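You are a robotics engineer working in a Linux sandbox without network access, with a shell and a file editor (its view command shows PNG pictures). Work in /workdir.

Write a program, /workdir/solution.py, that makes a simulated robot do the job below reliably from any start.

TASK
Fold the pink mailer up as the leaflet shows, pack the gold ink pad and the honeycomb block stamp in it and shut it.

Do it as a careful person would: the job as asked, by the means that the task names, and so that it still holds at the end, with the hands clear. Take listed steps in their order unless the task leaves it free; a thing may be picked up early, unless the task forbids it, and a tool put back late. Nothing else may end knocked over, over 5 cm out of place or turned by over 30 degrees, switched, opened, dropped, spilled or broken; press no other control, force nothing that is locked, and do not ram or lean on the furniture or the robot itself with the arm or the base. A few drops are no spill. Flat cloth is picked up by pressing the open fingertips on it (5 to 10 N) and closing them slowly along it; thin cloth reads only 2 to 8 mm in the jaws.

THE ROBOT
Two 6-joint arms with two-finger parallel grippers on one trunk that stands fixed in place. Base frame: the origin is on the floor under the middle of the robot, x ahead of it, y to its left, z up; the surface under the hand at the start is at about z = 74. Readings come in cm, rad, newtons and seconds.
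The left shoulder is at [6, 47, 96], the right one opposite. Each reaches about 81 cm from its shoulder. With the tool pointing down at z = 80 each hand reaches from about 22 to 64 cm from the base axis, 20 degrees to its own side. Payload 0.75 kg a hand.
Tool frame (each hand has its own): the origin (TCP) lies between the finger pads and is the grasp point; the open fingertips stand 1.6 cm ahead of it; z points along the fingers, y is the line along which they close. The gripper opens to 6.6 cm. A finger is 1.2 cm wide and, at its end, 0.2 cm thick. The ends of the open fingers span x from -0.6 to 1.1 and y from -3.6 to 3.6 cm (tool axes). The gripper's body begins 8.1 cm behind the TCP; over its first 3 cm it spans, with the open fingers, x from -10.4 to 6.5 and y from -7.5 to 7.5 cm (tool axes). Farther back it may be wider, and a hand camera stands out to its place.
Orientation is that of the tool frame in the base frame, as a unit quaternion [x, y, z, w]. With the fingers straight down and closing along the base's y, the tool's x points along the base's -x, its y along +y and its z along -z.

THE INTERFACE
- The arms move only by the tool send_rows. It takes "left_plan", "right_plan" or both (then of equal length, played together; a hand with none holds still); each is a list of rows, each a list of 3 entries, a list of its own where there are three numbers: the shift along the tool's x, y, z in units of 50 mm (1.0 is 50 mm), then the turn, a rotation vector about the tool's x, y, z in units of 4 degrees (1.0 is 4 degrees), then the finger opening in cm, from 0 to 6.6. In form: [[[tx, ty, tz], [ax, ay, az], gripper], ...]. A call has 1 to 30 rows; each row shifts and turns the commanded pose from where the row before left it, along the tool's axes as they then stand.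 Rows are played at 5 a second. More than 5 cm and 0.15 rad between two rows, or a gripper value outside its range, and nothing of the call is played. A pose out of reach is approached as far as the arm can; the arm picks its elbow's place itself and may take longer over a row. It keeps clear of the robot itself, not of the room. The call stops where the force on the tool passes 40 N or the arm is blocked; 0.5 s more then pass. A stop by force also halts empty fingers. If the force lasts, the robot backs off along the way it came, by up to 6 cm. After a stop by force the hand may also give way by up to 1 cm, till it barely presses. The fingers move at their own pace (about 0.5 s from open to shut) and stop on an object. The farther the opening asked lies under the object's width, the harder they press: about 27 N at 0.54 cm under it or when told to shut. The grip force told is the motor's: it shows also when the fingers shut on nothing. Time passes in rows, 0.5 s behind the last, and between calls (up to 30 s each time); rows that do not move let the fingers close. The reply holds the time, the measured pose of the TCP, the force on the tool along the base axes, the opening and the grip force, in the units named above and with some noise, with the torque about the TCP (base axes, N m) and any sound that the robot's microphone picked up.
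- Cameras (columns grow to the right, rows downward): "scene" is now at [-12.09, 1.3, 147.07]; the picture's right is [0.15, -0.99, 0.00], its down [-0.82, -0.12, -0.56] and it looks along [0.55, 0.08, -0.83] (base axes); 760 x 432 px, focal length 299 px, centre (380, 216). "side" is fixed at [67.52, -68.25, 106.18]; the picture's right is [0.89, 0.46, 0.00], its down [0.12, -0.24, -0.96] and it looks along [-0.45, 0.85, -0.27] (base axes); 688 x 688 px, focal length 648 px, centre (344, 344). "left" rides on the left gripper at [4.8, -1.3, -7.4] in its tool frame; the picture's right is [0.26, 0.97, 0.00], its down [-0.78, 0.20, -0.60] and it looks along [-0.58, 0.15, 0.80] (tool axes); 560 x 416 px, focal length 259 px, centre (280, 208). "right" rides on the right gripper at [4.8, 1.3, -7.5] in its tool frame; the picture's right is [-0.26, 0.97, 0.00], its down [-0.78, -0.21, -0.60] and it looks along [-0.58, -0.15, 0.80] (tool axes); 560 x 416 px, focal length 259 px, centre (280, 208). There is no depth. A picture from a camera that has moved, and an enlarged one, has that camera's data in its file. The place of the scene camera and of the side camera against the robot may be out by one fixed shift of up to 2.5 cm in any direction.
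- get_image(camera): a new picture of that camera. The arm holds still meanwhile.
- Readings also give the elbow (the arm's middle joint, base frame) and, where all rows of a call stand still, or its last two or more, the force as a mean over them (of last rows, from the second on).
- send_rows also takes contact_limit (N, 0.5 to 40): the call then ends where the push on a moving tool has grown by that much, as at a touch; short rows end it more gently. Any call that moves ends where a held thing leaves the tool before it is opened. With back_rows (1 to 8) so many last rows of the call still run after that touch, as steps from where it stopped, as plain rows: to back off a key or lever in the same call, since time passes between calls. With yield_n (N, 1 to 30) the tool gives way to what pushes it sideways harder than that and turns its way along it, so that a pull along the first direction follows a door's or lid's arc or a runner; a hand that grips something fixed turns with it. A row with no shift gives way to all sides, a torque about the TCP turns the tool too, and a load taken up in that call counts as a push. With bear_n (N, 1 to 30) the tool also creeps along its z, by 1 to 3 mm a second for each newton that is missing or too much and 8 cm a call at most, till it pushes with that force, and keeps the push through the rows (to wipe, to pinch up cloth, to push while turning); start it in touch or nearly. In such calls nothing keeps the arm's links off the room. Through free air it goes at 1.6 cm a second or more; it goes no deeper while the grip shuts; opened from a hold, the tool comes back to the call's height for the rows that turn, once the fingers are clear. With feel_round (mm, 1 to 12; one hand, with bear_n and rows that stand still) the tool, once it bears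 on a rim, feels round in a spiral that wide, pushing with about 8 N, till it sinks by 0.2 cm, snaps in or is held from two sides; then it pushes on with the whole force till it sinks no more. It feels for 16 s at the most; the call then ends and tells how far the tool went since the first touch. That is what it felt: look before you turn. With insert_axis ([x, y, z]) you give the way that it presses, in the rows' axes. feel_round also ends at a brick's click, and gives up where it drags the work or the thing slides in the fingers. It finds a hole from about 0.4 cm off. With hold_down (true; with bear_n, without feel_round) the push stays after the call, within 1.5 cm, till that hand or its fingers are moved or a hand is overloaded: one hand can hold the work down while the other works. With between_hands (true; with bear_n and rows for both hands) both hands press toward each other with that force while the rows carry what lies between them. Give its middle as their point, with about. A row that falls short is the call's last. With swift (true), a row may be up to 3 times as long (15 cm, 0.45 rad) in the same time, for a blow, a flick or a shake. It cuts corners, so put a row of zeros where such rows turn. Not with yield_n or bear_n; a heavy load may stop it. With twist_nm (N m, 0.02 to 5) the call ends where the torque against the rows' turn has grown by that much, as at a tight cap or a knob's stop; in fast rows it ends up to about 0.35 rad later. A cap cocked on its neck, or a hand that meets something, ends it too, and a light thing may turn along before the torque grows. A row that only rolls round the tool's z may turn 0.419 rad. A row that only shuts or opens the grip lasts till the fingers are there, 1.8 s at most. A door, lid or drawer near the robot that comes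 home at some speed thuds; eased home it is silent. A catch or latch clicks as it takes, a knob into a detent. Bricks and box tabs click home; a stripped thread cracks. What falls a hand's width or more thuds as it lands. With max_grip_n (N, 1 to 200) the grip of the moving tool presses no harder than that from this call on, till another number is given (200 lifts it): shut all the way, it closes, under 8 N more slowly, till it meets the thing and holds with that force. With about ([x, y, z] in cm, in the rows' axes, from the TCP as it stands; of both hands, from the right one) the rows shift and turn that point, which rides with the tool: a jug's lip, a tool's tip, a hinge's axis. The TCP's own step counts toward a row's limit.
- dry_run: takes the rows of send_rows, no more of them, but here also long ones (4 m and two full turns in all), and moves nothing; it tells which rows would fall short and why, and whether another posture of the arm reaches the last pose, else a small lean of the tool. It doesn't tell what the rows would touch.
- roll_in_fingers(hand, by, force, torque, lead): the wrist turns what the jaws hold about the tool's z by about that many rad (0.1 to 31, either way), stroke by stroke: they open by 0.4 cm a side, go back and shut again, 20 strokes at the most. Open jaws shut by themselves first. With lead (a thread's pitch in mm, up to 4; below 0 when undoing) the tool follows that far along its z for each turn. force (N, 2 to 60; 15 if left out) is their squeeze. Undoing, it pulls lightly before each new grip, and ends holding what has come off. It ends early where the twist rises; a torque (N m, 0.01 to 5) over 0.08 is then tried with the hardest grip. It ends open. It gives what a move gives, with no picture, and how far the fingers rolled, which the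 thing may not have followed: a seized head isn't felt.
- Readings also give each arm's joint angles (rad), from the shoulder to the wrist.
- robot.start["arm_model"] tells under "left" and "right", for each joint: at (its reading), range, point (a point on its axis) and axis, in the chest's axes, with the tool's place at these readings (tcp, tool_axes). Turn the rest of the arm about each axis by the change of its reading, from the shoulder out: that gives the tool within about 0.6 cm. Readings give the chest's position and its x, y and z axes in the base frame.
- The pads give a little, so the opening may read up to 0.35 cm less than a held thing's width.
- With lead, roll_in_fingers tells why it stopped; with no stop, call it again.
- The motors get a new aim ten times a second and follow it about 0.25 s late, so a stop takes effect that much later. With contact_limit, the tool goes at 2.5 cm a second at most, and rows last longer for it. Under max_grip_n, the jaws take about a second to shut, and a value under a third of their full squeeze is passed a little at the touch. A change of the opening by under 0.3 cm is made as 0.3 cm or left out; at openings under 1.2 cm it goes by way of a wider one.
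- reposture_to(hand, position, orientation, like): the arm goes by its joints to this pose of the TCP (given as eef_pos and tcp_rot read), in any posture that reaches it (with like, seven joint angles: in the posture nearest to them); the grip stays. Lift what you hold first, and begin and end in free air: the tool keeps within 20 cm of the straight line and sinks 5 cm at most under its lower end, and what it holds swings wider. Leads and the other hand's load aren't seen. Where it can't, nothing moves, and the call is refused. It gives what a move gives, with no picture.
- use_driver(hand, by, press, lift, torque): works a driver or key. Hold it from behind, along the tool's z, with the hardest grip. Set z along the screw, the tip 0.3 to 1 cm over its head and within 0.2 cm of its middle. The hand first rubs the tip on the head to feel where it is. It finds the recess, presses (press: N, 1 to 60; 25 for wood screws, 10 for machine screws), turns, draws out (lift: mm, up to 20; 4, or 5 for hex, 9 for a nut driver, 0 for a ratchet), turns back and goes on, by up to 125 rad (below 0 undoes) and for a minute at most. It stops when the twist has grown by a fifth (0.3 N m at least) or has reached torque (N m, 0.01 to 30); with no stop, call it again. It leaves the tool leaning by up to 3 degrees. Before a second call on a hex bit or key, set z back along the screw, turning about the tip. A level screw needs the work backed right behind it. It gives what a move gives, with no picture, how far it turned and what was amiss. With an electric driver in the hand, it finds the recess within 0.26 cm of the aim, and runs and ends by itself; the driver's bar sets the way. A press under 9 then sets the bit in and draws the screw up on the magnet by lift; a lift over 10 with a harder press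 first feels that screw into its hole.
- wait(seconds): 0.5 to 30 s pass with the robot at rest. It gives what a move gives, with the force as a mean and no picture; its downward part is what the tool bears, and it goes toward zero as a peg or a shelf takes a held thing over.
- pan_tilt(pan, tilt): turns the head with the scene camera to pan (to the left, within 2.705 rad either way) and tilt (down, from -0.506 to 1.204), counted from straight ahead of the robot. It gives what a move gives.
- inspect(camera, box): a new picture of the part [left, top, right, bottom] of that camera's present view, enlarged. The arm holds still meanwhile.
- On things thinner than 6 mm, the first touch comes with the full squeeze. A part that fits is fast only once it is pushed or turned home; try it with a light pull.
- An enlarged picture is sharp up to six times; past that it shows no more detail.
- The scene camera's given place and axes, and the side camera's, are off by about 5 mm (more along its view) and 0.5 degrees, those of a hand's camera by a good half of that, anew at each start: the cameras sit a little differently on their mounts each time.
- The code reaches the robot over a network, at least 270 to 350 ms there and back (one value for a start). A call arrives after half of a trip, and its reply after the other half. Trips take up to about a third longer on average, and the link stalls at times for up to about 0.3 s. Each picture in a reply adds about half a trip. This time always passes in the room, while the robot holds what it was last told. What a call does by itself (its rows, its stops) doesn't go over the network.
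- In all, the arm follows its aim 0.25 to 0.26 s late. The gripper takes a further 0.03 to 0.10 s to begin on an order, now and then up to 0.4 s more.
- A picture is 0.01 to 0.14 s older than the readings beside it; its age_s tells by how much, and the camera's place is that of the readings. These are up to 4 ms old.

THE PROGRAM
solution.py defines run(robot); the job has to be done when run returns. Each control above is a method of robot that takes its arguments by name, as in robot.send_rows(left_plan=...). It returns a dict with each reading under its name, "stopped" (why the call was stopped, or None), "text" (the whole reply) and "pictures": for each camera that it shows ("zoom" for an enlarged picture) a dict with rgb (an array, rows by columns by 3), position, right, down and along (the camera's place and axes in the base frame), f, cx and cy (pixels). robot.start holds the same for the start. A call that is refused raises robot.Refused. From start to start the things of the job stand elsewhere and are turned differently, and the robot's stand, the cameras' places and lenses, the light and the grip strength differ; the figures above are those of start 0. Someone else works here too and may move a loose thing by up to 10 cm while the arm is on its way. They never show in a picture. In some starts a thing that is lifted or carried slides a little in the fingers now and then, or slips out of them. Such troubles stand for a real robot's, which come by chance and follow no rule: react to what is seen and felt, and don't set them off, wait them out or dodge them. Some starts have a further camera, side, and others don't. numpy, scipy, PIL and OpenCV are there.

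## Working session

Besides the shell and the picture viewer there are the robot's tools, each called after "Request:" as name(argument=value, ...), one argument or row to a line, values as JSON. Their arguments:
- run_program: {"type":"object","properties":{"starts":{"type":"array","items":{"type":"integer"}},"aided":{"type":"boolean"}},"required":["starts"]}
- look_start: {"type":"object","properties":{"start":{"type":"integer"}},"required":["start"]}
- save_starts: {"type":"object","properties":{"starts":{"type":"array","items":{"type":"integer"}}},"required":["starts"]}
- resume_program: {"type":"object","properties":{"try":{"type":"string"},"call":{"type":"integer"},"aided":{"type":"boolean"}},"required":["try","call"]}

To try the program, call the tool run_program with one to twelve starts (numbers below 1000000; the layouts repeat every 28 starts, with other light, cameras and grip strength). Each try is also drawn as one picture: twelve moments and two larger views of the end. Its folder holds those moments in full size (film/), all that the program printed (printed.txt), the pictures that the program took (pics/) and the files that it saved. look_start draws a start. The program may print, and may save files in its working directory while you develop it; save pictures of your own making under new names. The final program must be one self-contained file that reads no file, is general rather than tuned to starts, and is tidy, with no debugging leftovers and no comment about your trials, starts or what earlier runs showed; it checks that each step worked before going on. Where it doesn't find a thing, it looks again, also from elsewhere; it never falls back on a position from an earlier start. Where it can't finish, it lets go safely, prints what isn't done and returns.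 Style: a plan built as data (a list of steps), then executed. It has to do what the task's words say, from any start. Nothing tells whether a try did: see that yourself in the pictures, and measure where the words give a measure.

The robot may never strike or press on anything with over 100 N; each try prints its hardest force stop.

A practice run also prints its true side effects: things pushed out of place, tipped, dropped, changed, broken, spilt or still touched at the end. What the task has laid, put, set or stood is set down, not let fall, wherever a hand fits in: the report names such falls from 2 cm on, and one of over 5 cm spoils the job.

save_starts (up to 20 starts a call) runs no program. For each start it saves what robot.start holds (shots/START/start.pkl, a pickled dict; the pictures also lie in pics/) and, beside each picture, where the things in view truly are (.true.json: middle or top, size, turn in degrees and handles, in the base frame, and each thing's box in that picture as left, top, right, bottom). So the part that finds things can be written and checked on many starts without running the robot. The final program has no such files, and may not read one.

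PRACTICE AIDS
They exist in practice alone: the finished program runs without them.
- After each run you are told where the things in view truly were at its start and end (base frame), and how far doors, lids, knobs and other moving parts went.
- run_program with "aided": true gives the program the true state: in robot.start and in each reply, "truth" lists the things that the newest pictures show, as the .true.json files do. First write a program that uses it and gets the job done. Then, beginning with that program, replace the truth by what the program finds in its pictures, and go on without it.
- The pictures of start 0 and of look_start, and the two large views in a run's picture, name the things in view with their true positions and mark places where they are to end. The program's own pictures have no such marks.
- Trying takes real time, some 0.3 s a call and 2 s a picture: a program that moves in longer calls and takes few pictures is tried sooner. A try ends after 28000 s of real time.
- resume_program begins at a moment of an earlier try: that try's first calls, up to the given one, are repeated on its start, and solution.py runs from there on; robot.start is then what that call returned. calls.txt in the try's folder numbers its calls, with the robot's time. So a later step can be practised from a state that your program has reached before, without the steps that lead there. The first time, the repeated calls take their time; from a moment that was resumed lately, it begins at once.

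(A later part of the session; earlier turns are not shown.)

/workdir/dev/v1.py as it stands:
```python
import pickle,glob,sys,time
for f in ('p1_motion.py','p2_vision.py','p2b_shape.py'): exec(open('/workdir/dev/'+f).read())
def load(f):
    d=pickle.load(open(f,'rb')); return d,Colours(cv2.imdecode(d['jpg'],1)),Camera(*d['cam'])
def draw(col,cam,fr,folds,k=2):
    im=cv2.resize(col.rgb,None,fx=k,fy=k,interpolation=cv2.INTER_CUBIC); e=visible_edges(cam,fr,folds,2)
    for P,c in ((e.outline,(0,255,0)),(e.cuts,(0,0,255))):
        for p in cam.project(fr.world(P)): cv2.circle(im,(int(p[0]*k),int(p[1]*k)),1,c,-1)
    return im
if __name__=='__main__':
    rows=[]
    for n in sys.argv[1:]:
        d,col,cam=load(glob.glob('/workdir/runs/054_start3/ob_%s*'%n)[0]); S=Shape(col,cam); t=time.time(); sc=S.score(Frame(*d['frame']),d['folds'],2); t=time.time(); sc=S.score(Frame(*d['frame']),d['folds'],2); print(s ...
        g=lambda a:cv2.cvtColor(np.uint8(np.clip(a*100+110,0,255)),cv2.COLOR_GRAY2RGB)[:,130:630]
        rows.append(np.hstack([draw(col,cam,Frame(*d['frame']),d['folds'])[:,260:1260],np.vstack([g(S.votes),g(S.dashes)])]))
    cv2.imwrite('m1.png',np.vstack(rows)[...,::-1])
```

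```bash
cd /workdir/dev; cat p3_job.py
```

```text
# ---------------------------------------------------------------- the job

HEAD_TILT = 0.95
FLAT_PLACE = Frame(27.0, 0.0, -90.0)      # the flat blank lies clear of the leaflet here
HALF_WAY = Frame(39.0, 0.0, -90.0)
WORK_PLACE = Frame(41.0, 0.0, -90.0)      # with its lid up it stands clear of the robot's deck here
ROOM = Frame(0.0, 0.0, 0.0)
CLOSING_PLACE = Frame(36.0, 0.0, -90.0)
WALLS = {-1: "front", 1: "back"}

Item = namedtuple("Item", "name side width length height slot")
PAD = Item("gold ink pad", -1, 5.4, 8.2, 1.8, 3.0)
STAMP = Item("honeycomb block stamp", 1, 5.0, 7.0, 1.9, 3.3)

# Looks at the blank for the calibration, as the right hand takes them:
# azimuth, tilt and roll of the tool, the point looked at (mailer's frame) and the TCP's height over it.
CALIBRATION_LOOKS = [(60, 10, 0, (3, 5), 22), (90, 35, 0, (2, 4), 11), (90, 30, -90, (6, 10), 13),
                     (30, 20, 0, (4, 10), 13), (90, 30, 90, (6, 2), 14), (125, 25, 0, (4, 6), 14),
                     (90, 10, 150, (12, 5), 15), (80, 10, -130, (12, 5), 15)]


class Job:
    def __init__(self, robot):
        self.robot = robot
        self.rig = Rig(robot)
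        self.overview = None              # the scene camera, not enlarged
        self.scene_error = np.zeros(6)
        self.frame = None                 # where the mailer is
        self.folds = dict.fromkeys(FLAPS, 0.0)
        self.views, self.places = [], []

    # ------------------------------------------------ moving

    def at(self, side, x, y, z, azimuth, tilt, roll=0.0, opening=0.0, finger=0, push=(0, 0, 0), nod=0.0):
        """A goal in the mailer's frame, given for its right side and mirrored for the left."""
        axes = pointing(azimuth if side > 0 else 180 - azimuth, tilt, side * roll) @ about("y", nod)
        return goal(self.frame, (side * x, y, z), axes, opening, side * finger, np.multiply(push, (side, 1, 1)))

    def rise(self, arms, height):
        paths = {}
        for arm in arms:
            aim = arm.aim()
            paths[arm] = [aim._replace(position=aim.position + UP * max(0, TABLE + height - aim.position[2]),
                                       push=np.zeros(3))]
        self.rig.move(paths, 12)

    def park(self, arms=None, height=14):
        arms = arms or self.rig.arms
        self.rise(arms, height)
        self.rig.swing({arm: goal(ROOM, (30, -arm.side * 38, 22), pointing(arm.side * 60, 10), arm.opening)
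                        for arm in arms})

    # ------------------------------------------------ looking

    def scene(self, corners):
        """An enlarged scene picture that holds these points: its colours and the camera as told."""
        pixels = self.overview.moved(self.scene_error, self.overview.position).project(corners)
        size = 2 * self.overview.centre
        middle = (pixels.min(0) + pixels.max(0)) / 2
        half = min((np.ptp(pixels, axis=0) / size).max(), 1) * size / 2
        middle = np.clip(middle, half, size - half)
        box = [int(v) for v in np.r_[middle - half, middle + half]]
        picture = self.robot.inspect(camera="scene", box=box)["pictures"]["zoom"]
        return Colours(picture["rgb"]), Camera.of(picture)

    def find_blank(self):
        """Find the flat blank with the scene camera and keep the view for the calibration."""
        colours, told = self.scene(ROOM.world([(15, -45, 0), (15, 45, 0), (70, 0, 0)]))
        frame = search_blank(colours, told.moved(self.scene_error, told.position))
        if frame is None:
            raise Failed("the flat mailer is not to be seen")
        colours, told = self.scene(frame.world(lifted(OUTLINE * 1.15, 0)))
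        sighting = match_blank(colours, told.moved(self.scene_error, told.position), frame, frame.world((0, 0, 0)),
                               np.array([1, 1, 1.5, 0.01, 0.01, 0.04]))
        if sighting is None:
            raise Failed("the mailer's outline is not clear")
        self.places.append(frame)
        self.views.append(View(None, None, told, sighting, len(self.places) - 1))
        self.refit()

    def refit(self):
        self.scene_error, self.places, self.rest = calibrate(self.rig.arms, self.views, self.places)
        self.frame = self.places[-1]

    def look_by_hand(self, arm, looks):
        for azimuth, tilt, roll, point, height in looks:
            axes = pointing(arm.side * azimuth, tilt, arm.side * roll)
            sight = axes @ [-0.35, 0, 0.93]
            position = self.frame.world((arm.side * point[0], point[1], 0)) + sight * height / sight[2]
            position[0] = np.clip(position[0], 27, 46)
            while arm.posture(Goal(position, axes, OPEN, np.zeros(3))) is None and arm.side * position[1] > -30:
                position[1] -= 2 * arm.side
            self.rig.swing({arm: Goal(position, axes, OPEN, np.zeros(3))})
            self.rig.pause()
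            picture = self.robot.get_image(camera=arm.name)["pictures"][arm.name]
            told = Camera.of(picture)
            sighting = match_blank(Colours(picture["rgb"]), hand_camera(arm, arm.angles, told, arm.offset, arm.mount),
                                   self.frame, arm.pose()[0], np.array([1.5, 1.5, 0.7, 0.05, 0.05, 0.05]))
            if sighting is not None:
                self.views.append(View(arm, arm.angles, told, sighting, len(self.places) - 1))
        self.park([arm])
        self.refit()

    # ------------------------------------------------ steps

    def get_ready(self):
        self.park()
        self.robot.pan_tilt(pan=0.0, tilt=HEAD_TILT)
        self.overview = Camera.of(self.robot.get_image(camera="scene")["pictures"]["scene"])

    def calibrate_hands(self):
        self.find_blank()
        for arm in self.rig.arms:
            self.look_by_hand(arm, CALIBRATION_LOOKS)

    def go(self, side, goals, speed=5):
        self.rig.move({self.rig.arm(side): goals}, speed)

    def shifted(self, aim, shift):
        return aim._replace(position=aim.position + self.frame.axes @ np.asarray(shift, float))

    def square_blank(self):
        """Press both hands on the flat blank and slide it square in front of the robot."""
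        def hands(z, push=0):
            return {arm: goal(self.frame, (arm.side * 12, 9, z), self.frame.axes.T @ pointing(arm.side * 70, 30),
                              push=(0, 0, -push)) for arm in self.rig.arms}

        self.rig.swing(hands(10))
        self.rig.move({arm: [hands(2)[arm], hands(0.6)[arm], hands(0.6, 7)[arm]] for arm in self.rig.arms})
        self.drag(self.rig.arms, [self.frame._replace(x=min(self.frame.x, FLAT_PLACE.x + 2)), FLAT_PLACE], False)
        self.rise(self.rig.arms, 5)
        self.park()
        self.find_blank()

    def hold(self, side, x, y, azimuth, tilt, roll=0.0, opening=OPEN, force=18):
        """Press the mailer's bottom onto the table with both fingertips."""
        def spot(z, push=0):
            return self.at(side, x, y, z, azimuth, tilt, roll, opening, push=(0, 0, -push))

        self.rig.swing({self.rig.arm(side): spot(12)})
        self.go(side, [spot(2), spot(CARD + 0.6 * np.sin(np.radians(tilt)), force)], 8)

    def drag(self, arms, places, turning=True):
        """Take the mailer through places with the hands that press on it."""
        start, steps = self.frame, [self.frame]
        for place in places:
            count = int(np.linalg.norm(np.subtract(place, steps[-1]) * (1, 1, 0.2)) / 3) + 1
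            steps += [Frame(*step) for step in np.linspace(steps[-1], place, count + 1)[1:]]
        paths = {}
        for arm in arms:
            aim = arm.aim()
            tip = start.local(np.r_[arm.fingertip()[:2], (aim.position + TIP * aim.axes[:, 2])[2]])
            path = [goal(step, tip, (start if turning else step).axes.T @ aim.axes, aim.opening) for step in steps]
            ways = [b.position - a.position for a, b in zip(path, path[1:])]
            paths[arm] = [step._replace(push=3 * way / max(np.linalg.norm(way), 1) - 6 * UP)
                          for step, way in zip(path + path[-1:], [0 * UP] + ways + ways[-1:])]
        self.rig.follow(paths, 5)
        self.rig.move({arm: [arm.aim()._replace(position=np.r_[arm.pose()[0][:2], arm.aim().position[2]], push=-6 * UP)]
                       for arm in arms})
        self.frame = places[-1]

    def pry(self, side, y, edge, crease):
        """Catch a flat flap's edge with one fingertip and carry it up, so that it stays a little raised."""
        def tip(x, z, tilt=8):
            return self.at(side, x, y, z, 180, tilt, 90, 5, -1)

        self.rig.swing({self.rig.arm(side): tip(edge + 2, 8)})
        self.go(side, [tip(edge + 1.4, 2), tip(edge + 0.9, -0.25)], 6)
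        self.go(side, [tip(edge - 1, -0.25)], 2)
        self.go(side, [tip(edge - 1, 0.9)], 1)
        arc = [np.add(polar((edge - crease - 1) * (1 - 0.08 * part), 50 * part), (crease, 0.4))
               for part in (0.4, 0.6, 0.8, 1)]
        self.go(side, [tip(x, z, 8 + 2 * z) for x, z in arc], 3)
        self.go(side, [tip(edge + 2, arc[-1][1], 20)], 8)

    def wall_finger(self, end, x, angle, force=0.0, opening=4.5, yaw=0.0):
        """The right hand with a finger behind the front (-1) or back (+1) wall, and one before it."""
        y, z = polar(4.4, angle)
        roll = 90 - end * np.interp(angle, (20, 90, 145), (0, 90, 110))
        push = polar(force, angle + 90)
        return self.at(1, x, end * (HALF_WIDTH + y), z + np.interp(angle, (0, 15, 90), (0.15, 0.4, 0.2)),
                       180 + end * yaw, np.interp(angle, (0, 20), (45, 52)), roll, opening, -1,
                       (0, end * push[0], push[1]))

    def lift_wall(self, end):
        """Slip a finger under the raised ear and lift its wall, which then stays half way up."""
        self.rig.swing({self.rig.right: self.wall_finger(end, 17, 40)})
        self.go(1, [self.wall_finger(end, 16.5, 0), self.wall_finger(end, 11, 0)], 7)
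        self.go(1, [self.wall_finger(end, 8.2, 0)], 3)
        self.go(1, [self.wall_finger(end, 8.2, angle, 2.5 + 0.055 * angle) for angle in np.linspace(10, 96 + 6 * end, 9)], 4)
        self.go(1, [self.wall_finger(end, 8.8, angle) for angle in (80, 60, 40, 25)] + [self.wall_finger(end, 17, 25)], 7)

    def crease_wall(self, end):
        """Fold a half raised wall far over. Its ear is pressed flat on the way, or it would dig in."""
        first = max(self.folds[WALLS[end]] - 12, 20)
        self.rig.swing({self.rig.right: self.wall_finger(end, 17, max(first, 40))})
        self.go(1, [self.wall_finger(end, 16.5, first), self.wall_finger(end, 7.2, first)], 6)
        self.go(1, [self.wall_finger(end, 7.2, *stage) for stage in (
            (max(first, 50), 2), (65, 3), (80, 4), (86, 4, 0.7), (86, 4, 0.7, 26), (100, 6, 1, 18))], 4)
        self.go(1, [self.wall_finger(end, 7.4, *stage) for stage in (
            (110, 8, 1.8, 8), (120, 9, 3.3), (130, 10, 4.5), (140, 10, 5), (148 + 4 * end, 11, 5.3))], 4)
        self.go(1, [self.wall_finger(end, 7.8, angle) for angle in (135, 110, 85, 60)] + [self.wall_finger(end, 17, 60)], 7)

    def nudge_wall(self, end):
        """Push a long wall upright and let it come back slowly: then it rests as steep as it can."""
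        if end < 0:
            self.rig.swing({self.rig.right: self.at(1, 7, -10, 12, 180, 30)})
            self.go(1, [self.at(1, 7, y, z, 180, 30, push=(0, force, 0)) for y, z, force in (
                (-10, 4.5, 0), (-6, 4.8, 2), (-10, 4.5, 0), (-10, 12, 0))] + [self.at(1, 18, -10, 13, 180, 40)], 6)
        else:
            self.rig.swing({self.rig.right: self.at(1, 19, 11, 13, 180, 52)})
            self.go(1, [self.at(1, x, y, z, azimuth, 52, push=(0, -force, 0)) for x, y, z, azimuth, force in (
                (16, 11.5, 2.5, 180, 0), (8.2, 11, 2.2, 180, 0), (7.6, 6.2, 4, 198, 4), (8.2, 11, 2.5, 180, 0),
                (16, 11.5, 4, 180, 0), (20, 11, 14, 180, 0))], 6)

    def ear_finger(self, side, end, wall, angle, force=0.0):
        """A hand with its shut fingers on the outside of an ear."""
        name = "back" if end > 0 else "front"
        axes, shift = hinged({name: wall, (name + " ear", 1): angle})[name + " ear", 1]
        azimuth = np.interp(angle, (50, 130), (180, 150)) if end > 0 else 180
        return self.at(side, *(axes @ [EAR_X + 4.2, end * (HALF_WIDTH + 3), -0.3] + shift), azimuth,
                       np.interp(angle, (50, 130), (45, 33)), push=force * axes[:, 2])

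    def fold_ear(self, side, end, wall):
        start = self.ear_finger(side, end, wall, -50)
        outside = start._replace(position=start.position + self.frame.axes @ [4 * side, 0, 1])
        self.rig.swing({self.rig.arm(side): outside._replace(position=outside.position + 4 * UP)})
        self.go(side, [outside, start], 7)
        self.go(side, [self.ear_finger(side, end, np.interp(angle, (0, 40), (wall, wall + 8)), angle, 1 + angle / 70)
                       for angle in np.linspace(-25, 150, 12)], 5)
        self.go(side, [self.ear_finger(side, end, wall, angle) for angle in (120, 90, 60, 40)], 7)
        self.rise([self.rig.arm(side)], 12)

    def roll_fingers(self, side, outer, inner, tilt, lift=0.0, squeeze=0.0):
        """A hand with one fingertip on the inner wall and one outside the outer wall (degrees folded)."""
        axes, shift = hinged({("outer", 1): outer, ("top", 1): inner / 2, ("inner", 1): inner / 2})["inner", 1]
        x, _, z = axes @ [INNER_X + 4.9, 0, -0.1] + shift
        span = HALF_LENGTH + 0.3 + z / np.tan(np.radians(outer)) - x
        return self.at(side, x, 0, z + lift, 180, tilt, -90,
                       np.clip(span / np.cos(np.radians(tilt)) - squeeze, 0, OPEN), -1, nod=8)

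    def raise_side(self, side):
        """Pry a side flap up, reach under it and carry it over, so that it stays half raised."""
        def tip(radius, angle, tilt):
            x, z = polar(radius, angle)
            return self.at(side, HALF_LENGTH + x, 0, z + 0.2, 180, tilt, 90, 5, -1)

        self.pry(side, 0, SIDE_END, HALF_LENGTH)
        self.go(side, [tip(14.2, 4, 40), tip(13, 1.5, 42), tip(10.4, 3, 42)], 5)
        self.go(side, [tip(np.interp(angle, (0, 40, 105), (10.4, 9.9, 9.5)), angle, np.interp(angle, (40, 105), (42, 25)))
                       for angle in np.linspace(10, 105, 10)], 6)
        self.go(side, [tip(10, 85, 25), tip(11, 65, 25), tip(13, 50, 25), tip(18, 48, 25)], 8)

    def ear_fingers(self, back, front, lift=0.0, force=0.0):
        """The left hand with the flanks of its fingers on the top edges of the left ears."""
        places = hinged({"back": back, "front": front, ("back ear", 1): 75, ("front ear", 1): 75})
        tips = [places[name, 1][0] @ [EAR_X + 4.9, end * (HALF_WIDTH + 4.6), CARD / 2] + places[name, 1][1]
                for name, end in (("back ear", 1), ("front ear", -1))]
        x, y, z = np.mean(tips, 0)
        return self.at(-1, x - 2.2, y, z + 0.58 + lift, 180, 74, 0, min(OPEN, tips[0][1] - tips[1][1] - 0.3),
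                       push=(0, 0, -force))

    def draw_walls_upright(self, back, front):
        self.rise([self.rig.left], 14)
        above = self.ear_fingers(back, front, 6)
        self.rig.swing({self.rig.left: above._replace(position=above.position + self.frame.axes @ [-3, 0, 2])})
        self.go(-1, [above, self.ear_fingers(back, front, 1)], 6)
        self.go(-1, [self.ear_fingers(back + part * (93 - back), front + part * (93 - front), 0, 4 + 8 * part)
                     for part in (0, 0.33, 0.66, 1)], 2)

    def spread_ears(self):
        """Push the open left hand through between the left ears, so that they stay out of their side wall's way."""
        def hand(x, z, force=0):
            return self.at(-1, x, 0, z, 180, 62, 0, OPEN, push=(-force, 0, 0))

        self.go(-1, [hand(15, 9), hand(14, 3)], 7)
        self.go(-1, [hand(11, 3, 2), hand(7, 3, 6), hand(3.8, 3, 6)], 4)
        self.go(-1, [hand(8, 3), hand(14, 4), hand(16, 12)], 7)

    def start_roll(self, side):
        first = self.roll_fingers(side, 37, 18, 6)
        self.rig.swing({self.rig.arm(side): first._replace(position=first.position + self.frame.axes @ [4.5 * side, 0, 5])})
        self.go(side, [first._replace(position=first.position + self.frame.axes @ [3 * side, 0, 0]), first], 6)
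        self.go(side, [self.roll_fingers(side, *stage) for stage in
                       ((45, 25, 9), (60, 35, 14), (72, 45, 18), (80, 65, 18))], 4)

    def finish_roll(self, side):
        self.go(side, [self.roll_fingers(side, *stage) for stage in (
            (85, 90, 15), (86, 110, 10), (86, 130, 2), (87, 145, -3, 0.3), (88, 157, -4, 0.5, 0.2),
            (90, 166, 2, 0.9, 0.5))], 3)
        self.seat_tabs(side)

    def seat_tabs(self, side):
        self.rig.heard = ""
        for _ in range(3):
            for tilt in (6, -11):
                self.go(side, [self.roll_fingers(side, 90, 182, tilt, 1, 1)] * 4, 2)
            if "click" in self.rig.heard:
                break
        self.go(side, [self.roll_fingers(side, 90, 182, 0, 1, 1)], 2)

    def leave_side(self, side):
        self.go(side, [self.at(side, 8.9, 0, z, 180, 0, -90, 3, nod=8) for z in (2.5, 13)], 6)

    def item_hand(self, place, y, z, opening):
        """A hand astride a thing that lies at a place with its short sides along the place's x."""
        return goal(place, (0, y, z), pointing(90, 17, 180), opening)

    def pick(self, item):
        arm, place = self.rig.arm(item.side), self.find_item(item)
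        self.rig.swing({arm: self.item_hand(place, 0, 10, OPEN)})
        self.go(item.side, [self.item_hand(place, 0.2, z, OPEN) for z in (3.5, 0.7)], 5)
        self.rig.move({arm: [self.item_hand(place, 0.2, 0.7, 0)]}, 8, max_grip_n=20)
        self.rig.pause()
        self.go(item.side, [self.item_hand(place, 0.2, 12, 0)], 8)

    def put(self, item, place, floor):
        arm, gap = self.rig.arm(item.side), item.width + 0.6
        self.go(item.side, [self.item_hand(place, -0.3, 8, 0), self.item_hand(place, 0.2, floor + 0.6, 0)], 4)
        self.rig.move({arm: [self.item_hand(place, 0.2, floor + 0.6, gap)] * 3}, 20, max_grip_n=200)
        self.go(item.side, [self.item_hand(place, -0.1, 3, gap), self.item_hand(place, -1.1, 9, gap)], 5)

    def set_aside(self, item):
        self.pick(item)
        place = Frame(36, -item.side * 37, -90)
        self.rig.swing({self.rig.arm(item.side): self.item_hand(place, 0, 12, 0)})
        self.put(item, place, 0)
        self.park([self.rig.arm(item.side)])

    def pack(self, item):
        def place(x, y):
            return Frame(*self.frame.world((item.side * x, y, 0))[:2], self.frame.yaw)

        self.pick(item)
        self.rig.swing({self.rig.arm(item.side): self.item_hand(place(26, -3), 0, 12, 0)})
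        self.go(item.side, [self.item_hand(place(item.slot, -1.5), 0, 10, 0)], 10)
        self.put(item, place(item.slot, 0.3), CARD)
        self.go(item.side, [self.item_hand(place(26, -3), 0, 13, item.width + 0.6)], 12)
        self.park([self.rig.arm(item.side)])

    def hold_front_wall(self, side):
        def hand(z, opening, push=0):
            return self.at(side, 0.6, -HALF_WIDTH + 0.1, z, 180, 15, 180, opening, push=(0, 0, -push))

        self.rig.swing({self.rig.arm(side): hand(12, 3)})
        self.go(side, [hand(2.9, 3), hand(2.9, 0), hand(2.9, 0), hand(2.9, 0), hand(2.9, 0, 12)], 6)

    def let_go(self, side, opening):
        aim = self.rig.arm(side).aim()._replace(push=np.zeros(3))
        self.go(side, [aim, aim._replace(opening=opening), aim._replace(opening=opening)])

    def tuck_fingers(self, angle, opening, x=5.2, force=0.0):
        """The right hand with the tuck flap between its fingers, from the side."""
        axes, shift = hinged({"back": 89, "tuck": angle})["tuck"]
        return goal(self.frame, axes @ [x, TUCK_Y + 3, CARD / 2] + shift, about("x", angle) @ pointing(180, 84, 180),
                    opening, push=(0, force, 0))

    def fold_tuck(self):
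        self.rig.swing({self.rig.right: self.tuck_fingers(0, 4, 14)})
        self.go(1, [self.tuck_fingers(0, 4)] + [self.tuck_fingers(0, 0)] * 3, 6)
        for angles in ((15, 30, 45), (60, 75), (90, 100), (112,)):
            self.go(1, [self.tuck_fingers(angle, 0, force=1 + angle / 50) for angle in angles], 4)
        self.go(1, [self.tuck_fingers(angle, 0) for angle in (95, 80, 62)] + [self.tuck_fingers(62, 2.5)] * 2
                + [self.tuck_fingers(62, 2.5, 15)], 6)

    def lid_fingers(self, lid, tuck, spare=0.0, w=3.2, tilt=17):
        """The right hand astride the lid's front crease: one fingertip on the tuck flap and one on the lid."""
        places = hinged({"back": 90, "lid": lid, "tuck": tuck})
        tip = places["tuck"][0] @ [0, TUCK_Y + w, 0] + places["tuck"][1]
        axes, shift = places["lid"]
        span = (shift - tip) @ axes[:, 2] / (np.r_[0, polar(1, tilt)] @ axes[:, 2])
        return self.at(1, *tip, 90, tilt, -90, min(span + spare, OPEN), 1)

    def backstop(self, y, z, force=0.0, x=2):
        """The left hand with the flank of its shut fingers behind the back wall."""
        return goal(self.frame, (-x, HALF_WIDTH + 0.45 + y, z), pointing(0, 65, 0) @ about("x", 19), push=(0, -force, 0))

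    def wing_finger(self, side, angle, force=0.0, give=0.0):
        """A hand with its nearer fingertip on the outside of a wing and the other behind the lid."""
        x, y = polar(3.7, angle)
        y += give * np.interp(angle, (0, 20, 60, 90, 125), (0, 1.3, 1.2, 0.5, 0))
        opening = np.interp(angle, (90, 110, 135, 150, 180), (OPEN, 5.2, 3.6, 2.5, 0))
        push = polar(force, -90 - angle)
        return self.at(side, WING_X + x, HALF_WIDTH - 0.2 - y, 12, np.interp(angle, (20, 90), (192, 180)), 72, 0,
                       opening, 1, (*push, 0))

    def fold_wing(self, side):
        start = self.wing_finger(side, -25)
        outside = start._replace(position=start.position + self.frame.axes @ [5 * side, -1, 0])
        self.rig.swing({self.rig.arm(side): outside})
        self.go(side, [start], 6)
        for angles in ((0, 10, 20), (32, 45), (58, 70), (80, 90), (100, 110), (122, 135), (150, 165)):
            self.go(side, [self.wing_finger(side, angle, min(1 + angle / 30, 5) * (angle < 130), 1) for angle in angles], 4)
        self.go(side, [self.wing_finger(side, 180)] * 4, 4)
        self.go(side, [self.wing_finger(side, angle) for angle in (160, 140, 120, 100, 80)], 5)
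        self.go(side, [self.at(side, 18, 2.5, 14, 180, 72, 0, OPEN, 1)], 8)

    def shut_lid(self):
        self.rig.swing({self.rig.left: self.backstop(2, 9, x=16)})
        self.rig.follow({self.rig.left: [self.backstop(1.5, 4), self.backstop(0.6, 3.5), self.backstop(0.2, 3.5)]}, 7)
        start = self.lid_fingers(0, 55, 4, tilt=20)
        self.rig.swing({self.rig.right: self.shifted(start, (16, 0, 3))})
        self.go(1, [self.shifted(start, (0, 0, 2.5))], 10)
        self.rig.follow({self.rig.right: [self.shifted(start, (0, 0, 1)), start] + [self.lid_fingers(*stage) for stage in (
            (5, 70, 3), (15, 86, 2), (26, 96, 1), (36, 102, 0.3), (45, 106), (53, 109), (59, 111), (65, 111), (71, 109))]}, 3)

    def press_lid(self):
        def hand(y, z, force=0):
            return self.at(1, 0, y, z, 90, 17, -90, OPEN, -1, (0, 0, -force))

        y, z = self.frame.local(self.rig.right.fingertip(-1))[1:]
        self.go(1, [hand(y, z - 0.3, 2), hand(y - 0.4, 6.4, 10), hand(y - 0.4, 6.4, 12)], 3)
        self.go(1, [hand(y - 0.4, 9), hand(y - 0.4, 14)], 4)
```

```bash
cd /workdir/dev; cat hooks.py x11.py build.sh
```

```text
# ---------------------------------------------------------------- dev hooks
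import pickle, base64, zlib, traceback
np.set_printoptions(precision=2, suppress=True, linewidth=200)
SHORT={'front wall':'F','back wall':'B','lid':'lid','tuck flap':'tuck'}
for _s in ('left','right'):
    for _k,_v in {'front ear':'fe','back ear':'be','outer wall':'out','wall top':'top','inner wall':'in','lid wing':'wing'}.items(): SHORT[_s+' '+_k]=_s[0].upper()+_v
SHOWN={}
class Spy:
    def __init__(s,robot,calls): s._r=robot; s.start=robot.start; s.Refused=robot.Refused; s.calls=calls; s.last=robot.start; s.truth={}; s.log=[]; s.fresh=set(); s.note(robot.start); s.job=None
    def note(s,r):
        if r.get('truth'): s.fresh=set()
        for t in r.get('truth') or []: s.truth[t['name']]=t; s.fresh.add(t['name'])
    def __getattr__(s,n):
        f=getattr(s._r,n)
        def call(**k):
            r=f(**k); s.calls+=1; s.note(r); s.last=r
            if n=='send_rows':
                known=('t:','chest','head','stops so')+tuple(h+k for h in ('left_','right_') for k in ('eef','tcp','wrist','gripper','joint','elbow'))+('left joints allow','right joints allow')
                extra=[l for l in r['text'].split('\n') if not l.startswith(known) and 'joints allow' not in l and 'mean force' not in l]
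                if extra: print('  [%d]'%s.calls,' / '.join(extra)[:300])
                s.log.append({a.name:(a.command,a.target.copy(),a.offset.copy(),a.lead.copy(),a.push.copy(),r[a.name+'_joint angles'],r[a.name+'_wrist_force'],r[a.name+'_wrist_torque']) for a in s.job.rig.arms})
            return r
        return call
def tframe(j):
    T=j.robot.truth; m=T['pink mailer']; yaw=m['yaw']
    ps={'left outer wall':(-9.32,0),'right outer wall':(9.32,0),'front wall':(0,-5.9),'back wall':(0,5.9)}
    A=[(ps[k],T['pink mailer '+k]['pivot'][:2]) for k in ps if 'pink mailer '+k in j.robot.fresh]+[((0,0),m['centre'][:2])]
    a=np.array([x[0] for x in A],float); b=np.array([x[1] for x in A])
    if len(A)>2:
        a0,b0=a-a.mean(0),b-b.mean(0); y=np.degrees(np.arctan2((a0[:,0]*b0[:,1]-a0[:,1]*b0[:,0]).sum(),(a0*b0).sum())); yaw=np.clip(y,yaw-.5,yaw+.5)
    return Frame(*(b-a@about('z',yaw)[:2,:2].T).mean(0),yaw)
def tie(j): j.tied=np.subtract(j.frame,tframe(j))
def sync(j): j.frame=Frame(*(np.add(tframe(j),j.tied)))
def ang(j,k): return next(j.robot.truth['pink mailer '+n]['now'] for n,v in SHORT.items() if v==k)
def st(j,tag='',arms=(),finger=0):
    R=j.robot; m=R.truth.get('pink mailer')
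    h=' '.join('%s%s=%d'%(SHORT[n[12:]],'' if n in R.fresh else '?',round(t['now'])) for n,t in sorted(R.truth.items()) if 'now' in t and n[12:] in SHORT and (abs(t['now']-SHOWN.get(n,0))>=1.5 or tag=='all') and not SHOWN.update({n:t['now']}))
    s=' '.join('%s%s e%s F%s w%.2f'%(a.name[0],np.round(j.frame.local(a.fingertip(finger*a.side)),1),np.round(j.frame.axes.T@(a.pose()[0]-a.aim().position),1),np.round(j.frame.axes.T@a.force).astype(int),a.width) for a in arms)
    print('%d %s |'%(R.calls,tag),h,'|',m and '%s %s %s %d t%d'%(*m['centre'],m['yaw'],m['tilt']),s)
def snap(j,q=(0,0,4),half=16,cam='scene'):
    c=j.overview if cam=='scene' else j.side_cam; p=j.frame.world(q); u,v=c.project(p); hw=half*c.f/((p-c.position)@c.axes[:,2]); W,H=2*c.centre; hh=hw*H/W
    j.robot.inspect(camera=cam,box=[max(0,int(u-hw)),max(0,int(v-hh)),min(int(W),int(u+hw)),min(int(H),int(v+hh))])
class P_(pickle.Pickler):
    def persistent_id(s,o): return 'robot' if isinstance(o,Spy) else None
    def reducer_override(s,o):
        return NotImplemented
def plain(o,arms):
    if isinstance(o,Arm): return ('@arm',o.name)
    if isinstance(o,tuple) and hasattr(o,'_fields'): return ('@nt',type(o).__name__,[plain(x,arms) for x in o])
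    if isinstance(o,list): return [plain(x,arms) for x in o]
    if isinstance(o,dict): return {k:plain(x,arms) for k,x in o.items()}
    return o
def unplain(o,j):
    if isinstance(o,tuple) and len(o) and isinstance(o[0],str):
        if o[0]=='@arm': return getattr(j.rig,o[1])
        if o[0]=='@nt': return globals()[o[1]](*[unplain(x,j) for x in o[2]])
    if isinstance(o,list): return [unplain(x,j) for x in o]
    if isinstance(o,dict): return {k:unplain(x,j) for k,x in o.items()}
    return o
def save(j,name):
    d=dict(calls=j.robot.calls,truth=j.robot.truth,start={k:v for k,v in j.robot.start.items() if k not in('pictures','truth')},
           job=plain({k:v for k,v in vars(j).items() if k not in('robot','rig')},None),arms=[dict(vars(a)) for a in j.rig.arms])
    pickle.dump(d,open('st_%s.pkl'%name,'wb')); print('SAVED',name,'call',j.robot.calls)
def begin(robot):
    d=pickle.loads(zlib.decompress(base64.b64decode(STATE))) if STATE else None
    R=Spy(robot,d['calls'] if d else 0)
    if d: R.start=d['start']; R.truth={**d['truth'],**R.truth}
    j=Job(R); R.job=j
    if d:
        for a,v in zip(j.rig.arms,d['arms']): vars(a).update(v)
        vars(j).update(unplain(d['job'],j))
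    elif 'side' in robot.start['pictures']: j.side_cam=Camera.of(robot.start['pictures']['side'])
    return j
def run(robot):
    j=begin(robot)
    try: experiment(j)
    except Failed as e: print('FAILED',str(e)[:300],[(f.name,f.lineno) for f in traceback.extract_tb(e.__traceback__)][1:])
    except Exception: print(traceback.format_exc()[-900:])
    pickle.dump(j.robot.log,open('log.pkl','wb'))
def step(j,arm,goals,tag,speed=5,finger=0,**k):
    for i,g in enumerate(goals):
        j.rig.move({arm:[g]},speed,**k); st(j,'%s.%d'%(tag,i),[arm],finger)
def hold(j,s,x,y,az,tilt,roll=0,force=12,opening=0):
    a=j.rig.arm(s); j.rig.swing({a:j.at(s,x,y,12,az,tilt,roll,opening)})
    j.rig.move({a:[j.at(s,x,y,2,az,tilt,roll,opening),j.at(s,x,y,0.4+0.6*np.sin(np.radians(tilt))*(roll==0),az,tilt,roll,opening,push=(0,0,-force))]},6); st(j,'hold',[a])
def both(j,q,half):
    snap(j,q,half); snap(j,q,half,'side')
def verbose(j,finger=0):
    mv=j.rig.move
    def move(paths,*a,**k):
        import sys
        f=sys._getframe(1)
        while f.f_code.co_name in('go','follow'): f=f.f_back
        try: mv(paths,*a,**k)
        finally: st(j,f.f_code.co_name,list(paths),j.finger)
    j.rig.move=move; j.finger=finger
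def titem(j,name):
    t=j.robot.truth[name]; return Frame(t['centre'][0],t['centre'][1],t['yaw']%180-180)

KEY={'front wall':'front','back wall':'back','lid':'lid','tuck flap':'tuck'}
for _s,_n in ((-1,'left'),(1,'right')):
    for _k,_v in {'front ear':'front ear','back ear':'back ear','outer wall':'outer','wall top':'top','inner wall':'inner','lid wing':'wing'}.items(): KEY[_n+' '+_k]=(_v,_s)
def tfolds(j): return {KEY[n[12:]]:t['now'] for n,t in j.robot.truth.items() if n[12:] in KEY and 'now' in t}
def look(j,tag):
    sync(j); j.folds.update(tfolds(j))
    if getattr(j,'shoot',0):
        pts=j.frame.world(np.vstack(list(panels(j.folds).values()))); pts=np.vstack([pts+d for d in ([2,2,2],[-2,-2,-2],[-2,2,0],[2,-2,0])])
        col,cam=j.scene(pts); sync(j); j.folds.update(tfolds(j))
        pickle.dump(dict(tag=tag,jpg=cv2.imencode('.png',col.rgb)[1],cam=tuple(cam.moved(j.scene_error,cam.position)),frame=tuple(j.frame),folds=dict(j.folds),fresh={KEY[n[12:]] for n in j.robot.fresh if n[12:] in KEY},
            hands=[(*a.pose(),a.width) for a in j.rig.arms],items={i.name:j.robot.truth[i.name] for i in (PAD,STAMP)},tied=j.tied),open('ob_%03d_%s.pkl'%(j.robot.calls,tag),'wb'))
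    st(j,tag+'['+','.join(SHORT[n[12:]] for n in j.robot.truth if n[12:] in ('back wall','front wall') and n not in j.robot.fresh)+']')
def true_item(j,item):
    f=titem(j,item.name); return Frame(*(np.add(f,np.r_[j.tied[:2],0])))
Job.find_item=true_item
def s_flat(j):
    j.get_ready(); j.calibrate_hands(); tie(j); look(j,'start')
    for it in (PAD,STAMP):
        if abs(j.find_item(it).y)<34: j.set_aside(it)
    j.square_blank(); tie(j); look(j,'square')
def s_slid(j):
    j.hold(-1,0,-3.8,270,5); look(j,'held')
    for _ in range(3):
        j.pry(1,8.6,EAR_END,EAR_X); look(j,'pried')
        if j.folds['back ear',1]>6: break
    j.lift_wall(1); j.rise([j.rig.right],8); look(j,'lifted')
def s_back(j):
    j.drag([j.rig.left],[HALF_WAY]); j.rise([j.rig.left],12); look(j,'dragged')
    j.hold(-1,1,-2.2,125,45,180,OPEN,13); look(j,'held')
    j.crease_wall(1); j.rise([j.rig.right],8); look(j,'creased')
def s_front(j):
    j.drag([j.rig.left],[WORK_PLACE]); j.rise([j.rig.left],12); look(j,'dragged')
    j.hold(-1,1,2.3,90,14,180); look(j,'held')
    for _ in range(3):
        j.pry(1,-8.6,EAR_END,EAR_X); look(j,'pried')
        if j.folds['front ear',1]>6: break
    j.lift_wall(-1); look(j,'lifted'); j.crease_wall(-1); j.park(); look(j,'creased')
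def s_ears(j):
    for s in (1,-1):
        j.hold(-s,1.5,0,180,12,180,4); look(j,'held')
        j.fold_ear(s,1,j.folds['back']); look(j,'ear')
        j.fold_ear(s,-1,j.folds['front']); j.park(); look(j,'ears')
def s_nudged(j):
    j.hold(-1,-0.5,0,180,18,180,3); look(j,'held'); j.nudge_wall(-1); j.nudge_wall(1); j.rise([j.rig.left],4); look(j,'nudged')
def s_right(j):
    j.hold(-1,3,-2,180,18,180,2); look(j,'held'); j.raise_side(1); look(j,'raised')
    j.start_roll(1); j.rise([j.rig.left],14); look(j,'started'); j.draw_walls_upright(j.folds['back'],j.folds['front']); st(j,'drawn'); j.finish_roll(1)
    a=j.rig.right.aim(); j.go(1,[a._replace(push=-10*UP)]); j.go(-1,[j.ear_fingers(88,88,3)]); j.rise([j.rig.left],14); look(j,'rolled')
def s_box(j):
    j.spread_ears(); look(j,'spread'); j.raise_side(-1); look(j,'raised')
    j.start_roll(-1); j.finish_roll(-1); j.leave_side(-1); j.leave_side(1); j.park(); look(j,'rolled')
def s_packed(j):
    j.pack(PAD); look(j,'pad'); j.pack(STAMP); look(j,'stamp')
def s_wings(j):
    j.hold_front_wall(-1); j.drag([j.rig.left],[CLOSING_PLACE]); look(j,'dragged'); j.fold_tuck(); look(j,'tuck')
    j.fold_wing(1); j.let_go(-1,2); j.park(); look(j,'wing')
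    j.hold_front_wall(1); look(j,'held'); j.fold_wing(-1); j.let_go(1,2); j.park(); look(j,'wing')
def s_shut(j):
    j.shut_lid(); st(j,'entered'); j.press_lid(); j.park(); look(j,'shut')
STAGES=[(s_flat,lambda f:1),(s_slid,lambda f:f['back']>25),(s_back,lambda f:f['back']>55),(s_front,lambda f:f['front']>55),
 (s_ears,lambda f:min(f[e,s] for e in('back ear','front ear') for s in(1,-1))>55),(s_nudged,lambda f:1),(s_right,lambda f:f['inner',1]>94),(s_box,lambda f:f['inner',-1]>94),
 (s_packed,lambda f:1),(s_wings,lambda f:min(f['wing',1],f['wing',-1])>80),(s_shut,lambda f:f['lid']>85)]
def experiment(j):

    j.shoot=1
    for k,(f,ok) in enumerate(STAGES):
        if k<getattr(j,'stage',0): continue
        if f.__name__ in VERBOSE: mv=j.rig.move; verbose(j)
        f(j); j.stage=k+1
        if f.__name__ in VERBOSE: j.rig.move=mv
        if not ok(j.folds): print('STOP at',f.__name__); both(j,(0,2,5),22); break
        save(j,f.__name__[2:])
    print('.\n'*0)
VERBOSE=()
#!/bin/bash
# build.sh experiment.py [state.pkl]
cd /workdir/dev
cat p1_motion.py p2_vision.py p2b_shape.py p3_job.py hooks.py $1 > ../solution.py
if [ -n "$2" ]; then python3 -c "
import zlib,base64,pickle,sys
b=open('/workdir/runs/$2','rb').read(); print('STATE=%r'%base64.b64encode(zlib.compress(b)).decode()); print('resume at call',pickle.loads(b)['calls'],file=sys.stderr)" >> ../solution.py; else echo "STATE=None" >> ../solution.py; fi
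python3 -m py_compile ../solution.py
```

```bash
cd /workdir; ls shots/3 shots/3/pics; ls runs/054_start3 | head -80 | tr '\n' ' '; cat dev/v2.py; cat dev/mont.py; python3 -c "
import json;d=json.load(open('shots/3/pics/000_scene.true.json'));print(str(d)[:1500])"
```

```text
shots/3:
pics
start.pkl

shots/3/pics:
000_left.json
000_left.png
000_left.true.json
000_right.json
000_right.png
000_right.true.json
000_scene.json
000_scene.png
000_scene.true.json
000_side.json
000_side.png
000_side.true.json
calls.txt film film.png log.pkl ob_185_dragged.pkl ob_190_held.pkl ob_203_creased.pkl ob_216_dragged.pkl ob_221_held.pkl ob_234_pried.pkl ob_245_lifted.pkl ob_260_creased.pkl ob_265_held.pkl ob_276_ear.pkl ob_291_ears.pkl ob_296_held.pkl ob_307_ear.pkl ob_322_ears.pkl ob_327_held.pkl ob_342_nudged.pkl ob_347_held.pkl ob_366_raised.pkl ob_375_started.pkl ob_400_rolled.pkl ob_407_spread.pkl ob_426_raised.pkl ob_453_rolled.pkl ob_479_pad.pkl ob_505_stamp.pkl ob_520_dragged.pkl ob_535_tuck.pkl ob_566_wing.pkl ob_571_held.pkl ob_602_wing.pkl ob_645_shut.pkl pics printed.txt solution.py st_back.pkl st_box.pkl st_ears.pkl st_front.pkl st_nudged.pkl st_packed.pkl st_right.pkl st_shut.pkl st_wings.pkl exec(open('v1.py').read().split("if __name__")[0])
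N=lambda k:k if isinstance(k,str) else 'LR'[k[1]>0]+k[0].replace('back ','b').replace('front ','f')
rng=np.random.default_rng(0); E=[]
for run in sys.argv[1:]:
    prev=None
    for f in sorted(glob.glob('/workdir/runs/%s/ob_*.pkl'%run)):
        d,col,cam=load(f); T=d['folds']; fr=Frame(*d['frame'])
        if prev is None: prev=dict(T)
        unknown=[k for k in FLAPS if k[0] not in('top','inner') and (abs(T[k]-prev[k])>10 or k[0]=='outer' and abs(T['top',k[1]]-prev['top',k[1]])>10)]
        folds=dict(prev); loose=[k for k in FLAPS if k[0] not in('top','inner') and (k in ('back','front','lid') or k[0]=='wing' or abs(T[k])>5)]
        t=time.time(); S=Shape(col,cam); g,fo,q=S.fit(Frame(*(fr+rng.normal(size=3)*[.7,.7,2.5])),folds,unknown,loose)
        e=np.subtract(g,fr); E.append(e)
        print(f.split('ob_')[1][:-4],'q%.2f %.1fs'%(q,time.time()-t),np.round(e,2),'?'+','.join(map(N,unknown)),' '.join('%s%s %d/%d'%(N(k),'' if k in d['fresh'] else '?',fo[k],T[k]) for k in FLAPS if abs(fo[k]-T[k])>3.5))
        prev={k:(T[k] if k in d['fresh'] else fo[k]) for k in FLAPS}
print(np.mean(E,0),np.std(E,0))
import sys,glob
from PIL import Image,ImageDraw
# usage: mont.py out cols width files...
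out,cols,w=sys.argv[1],int(sys.argv[2]),int(sys.argv[3]); fs=sys.argv[4:]
ims=[Image.open(f).convert('RGB') for f in fs]
ims=[i.resize((w,int(i.height*w/i.width)),Image.LANCZOS) for i in ims]
rows=[ims[k:k+cols] for k in range(0,len(ims),cols)]
W=Image.new('RGB',(w*cols,sum(max(i.height for i in r) for r in rows)))
y=0;n=0
for r in rows:
    for k,i in enumerate(r):
        W.paste(i,(k*w,y)); ImageDraw.Draw(W).text((k*w+3,y+3),fs[n].split('/')[-1][:-4],fill=(255,255,0)); n+=1
    y+=max(i.height for i in r)
W.save(out)
{'time_s': 0.0, 'things': [{'name': 'pink mailer', 'centre': [29.5, 0.7, 74.1], 'size': [18.6, 11.8, 0.3], 'yaw': -120.0, 'tilt': 0, 'foot_top_z': [74.0, 74.3], 'box': [336, 225, 417, 279]}, {'name': 'gold ink pad', 'centre': [39.5, 32.0, 74.9], 'size': [5.4, 8.2, 1.8], 'yaw': 152.0, 'tilt': 0, 'foot_top_z': [74.0, 75.8], 'box': [250, 211, 285, 238]}, {'name': 'pink mailer inside', 'top': [29.8, 0.5, 74.3], 'size': [14.2, 9.1], 'yaw': -120.0}, {'name': 'honeycomb block stamp', 'centre': [36.8, -35.5, 74.9], 'size': [5.0, 7.0, 1.9], 'yaw': -96.0, 'tilt': 0, 'foot_top_z': [74.0, 75.9], 'box': [493, 215, 516, 240]}, {'name': 'pink mailer right lid wing', 'centre': [39.8, -17.2, 74.1], 'handles': [[39.8, -19.7, 74.1]], 'moves': 'turns', 'axis': [-0.87, 0.5, 0.0], 'pivot': [40.7, -15.1, 74.1], 'now': 0.0, 'shut_open': [90.0, 0.0], 'box': [423, 207, 451, 234]}, {'name': 'pink mailer right back ear', 'centre': [31.4, -13.8, 74.1], 'handles': [[30.0, -15.4, 74.1]], 'moves': 'turns', 'axis': [-0.87, 0.5, 0.0], 'pivot': [32.9, -11.6, 74.1], 'now': 0.0, 'shut_open': [90.0, 0.0], 'box': [417, 235, 441, 258]}, {'name': 'pink mailer lid', 'centre': [44.9, -8.1, 74.1], 'moves': 'turns', 'axis': [-0.5, -0.87, 0.0], 'pivot': [39.9, -5.2, 74.1], 'now': -0.0, 'shut_open': [90.0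, 0.0], 'box': [373, 186, 438, 233]}, {'name': 'pink mailer left front ear', 'centre': [27.6, 15.2, 74.1], 'handles': [[28.9, 16.8, 74.1]], 'moves': 'turns', 'axis': [0.87, -0.5, 0.0], 'pivot': [26.1, 13.0, 74.1], 'now': 
```

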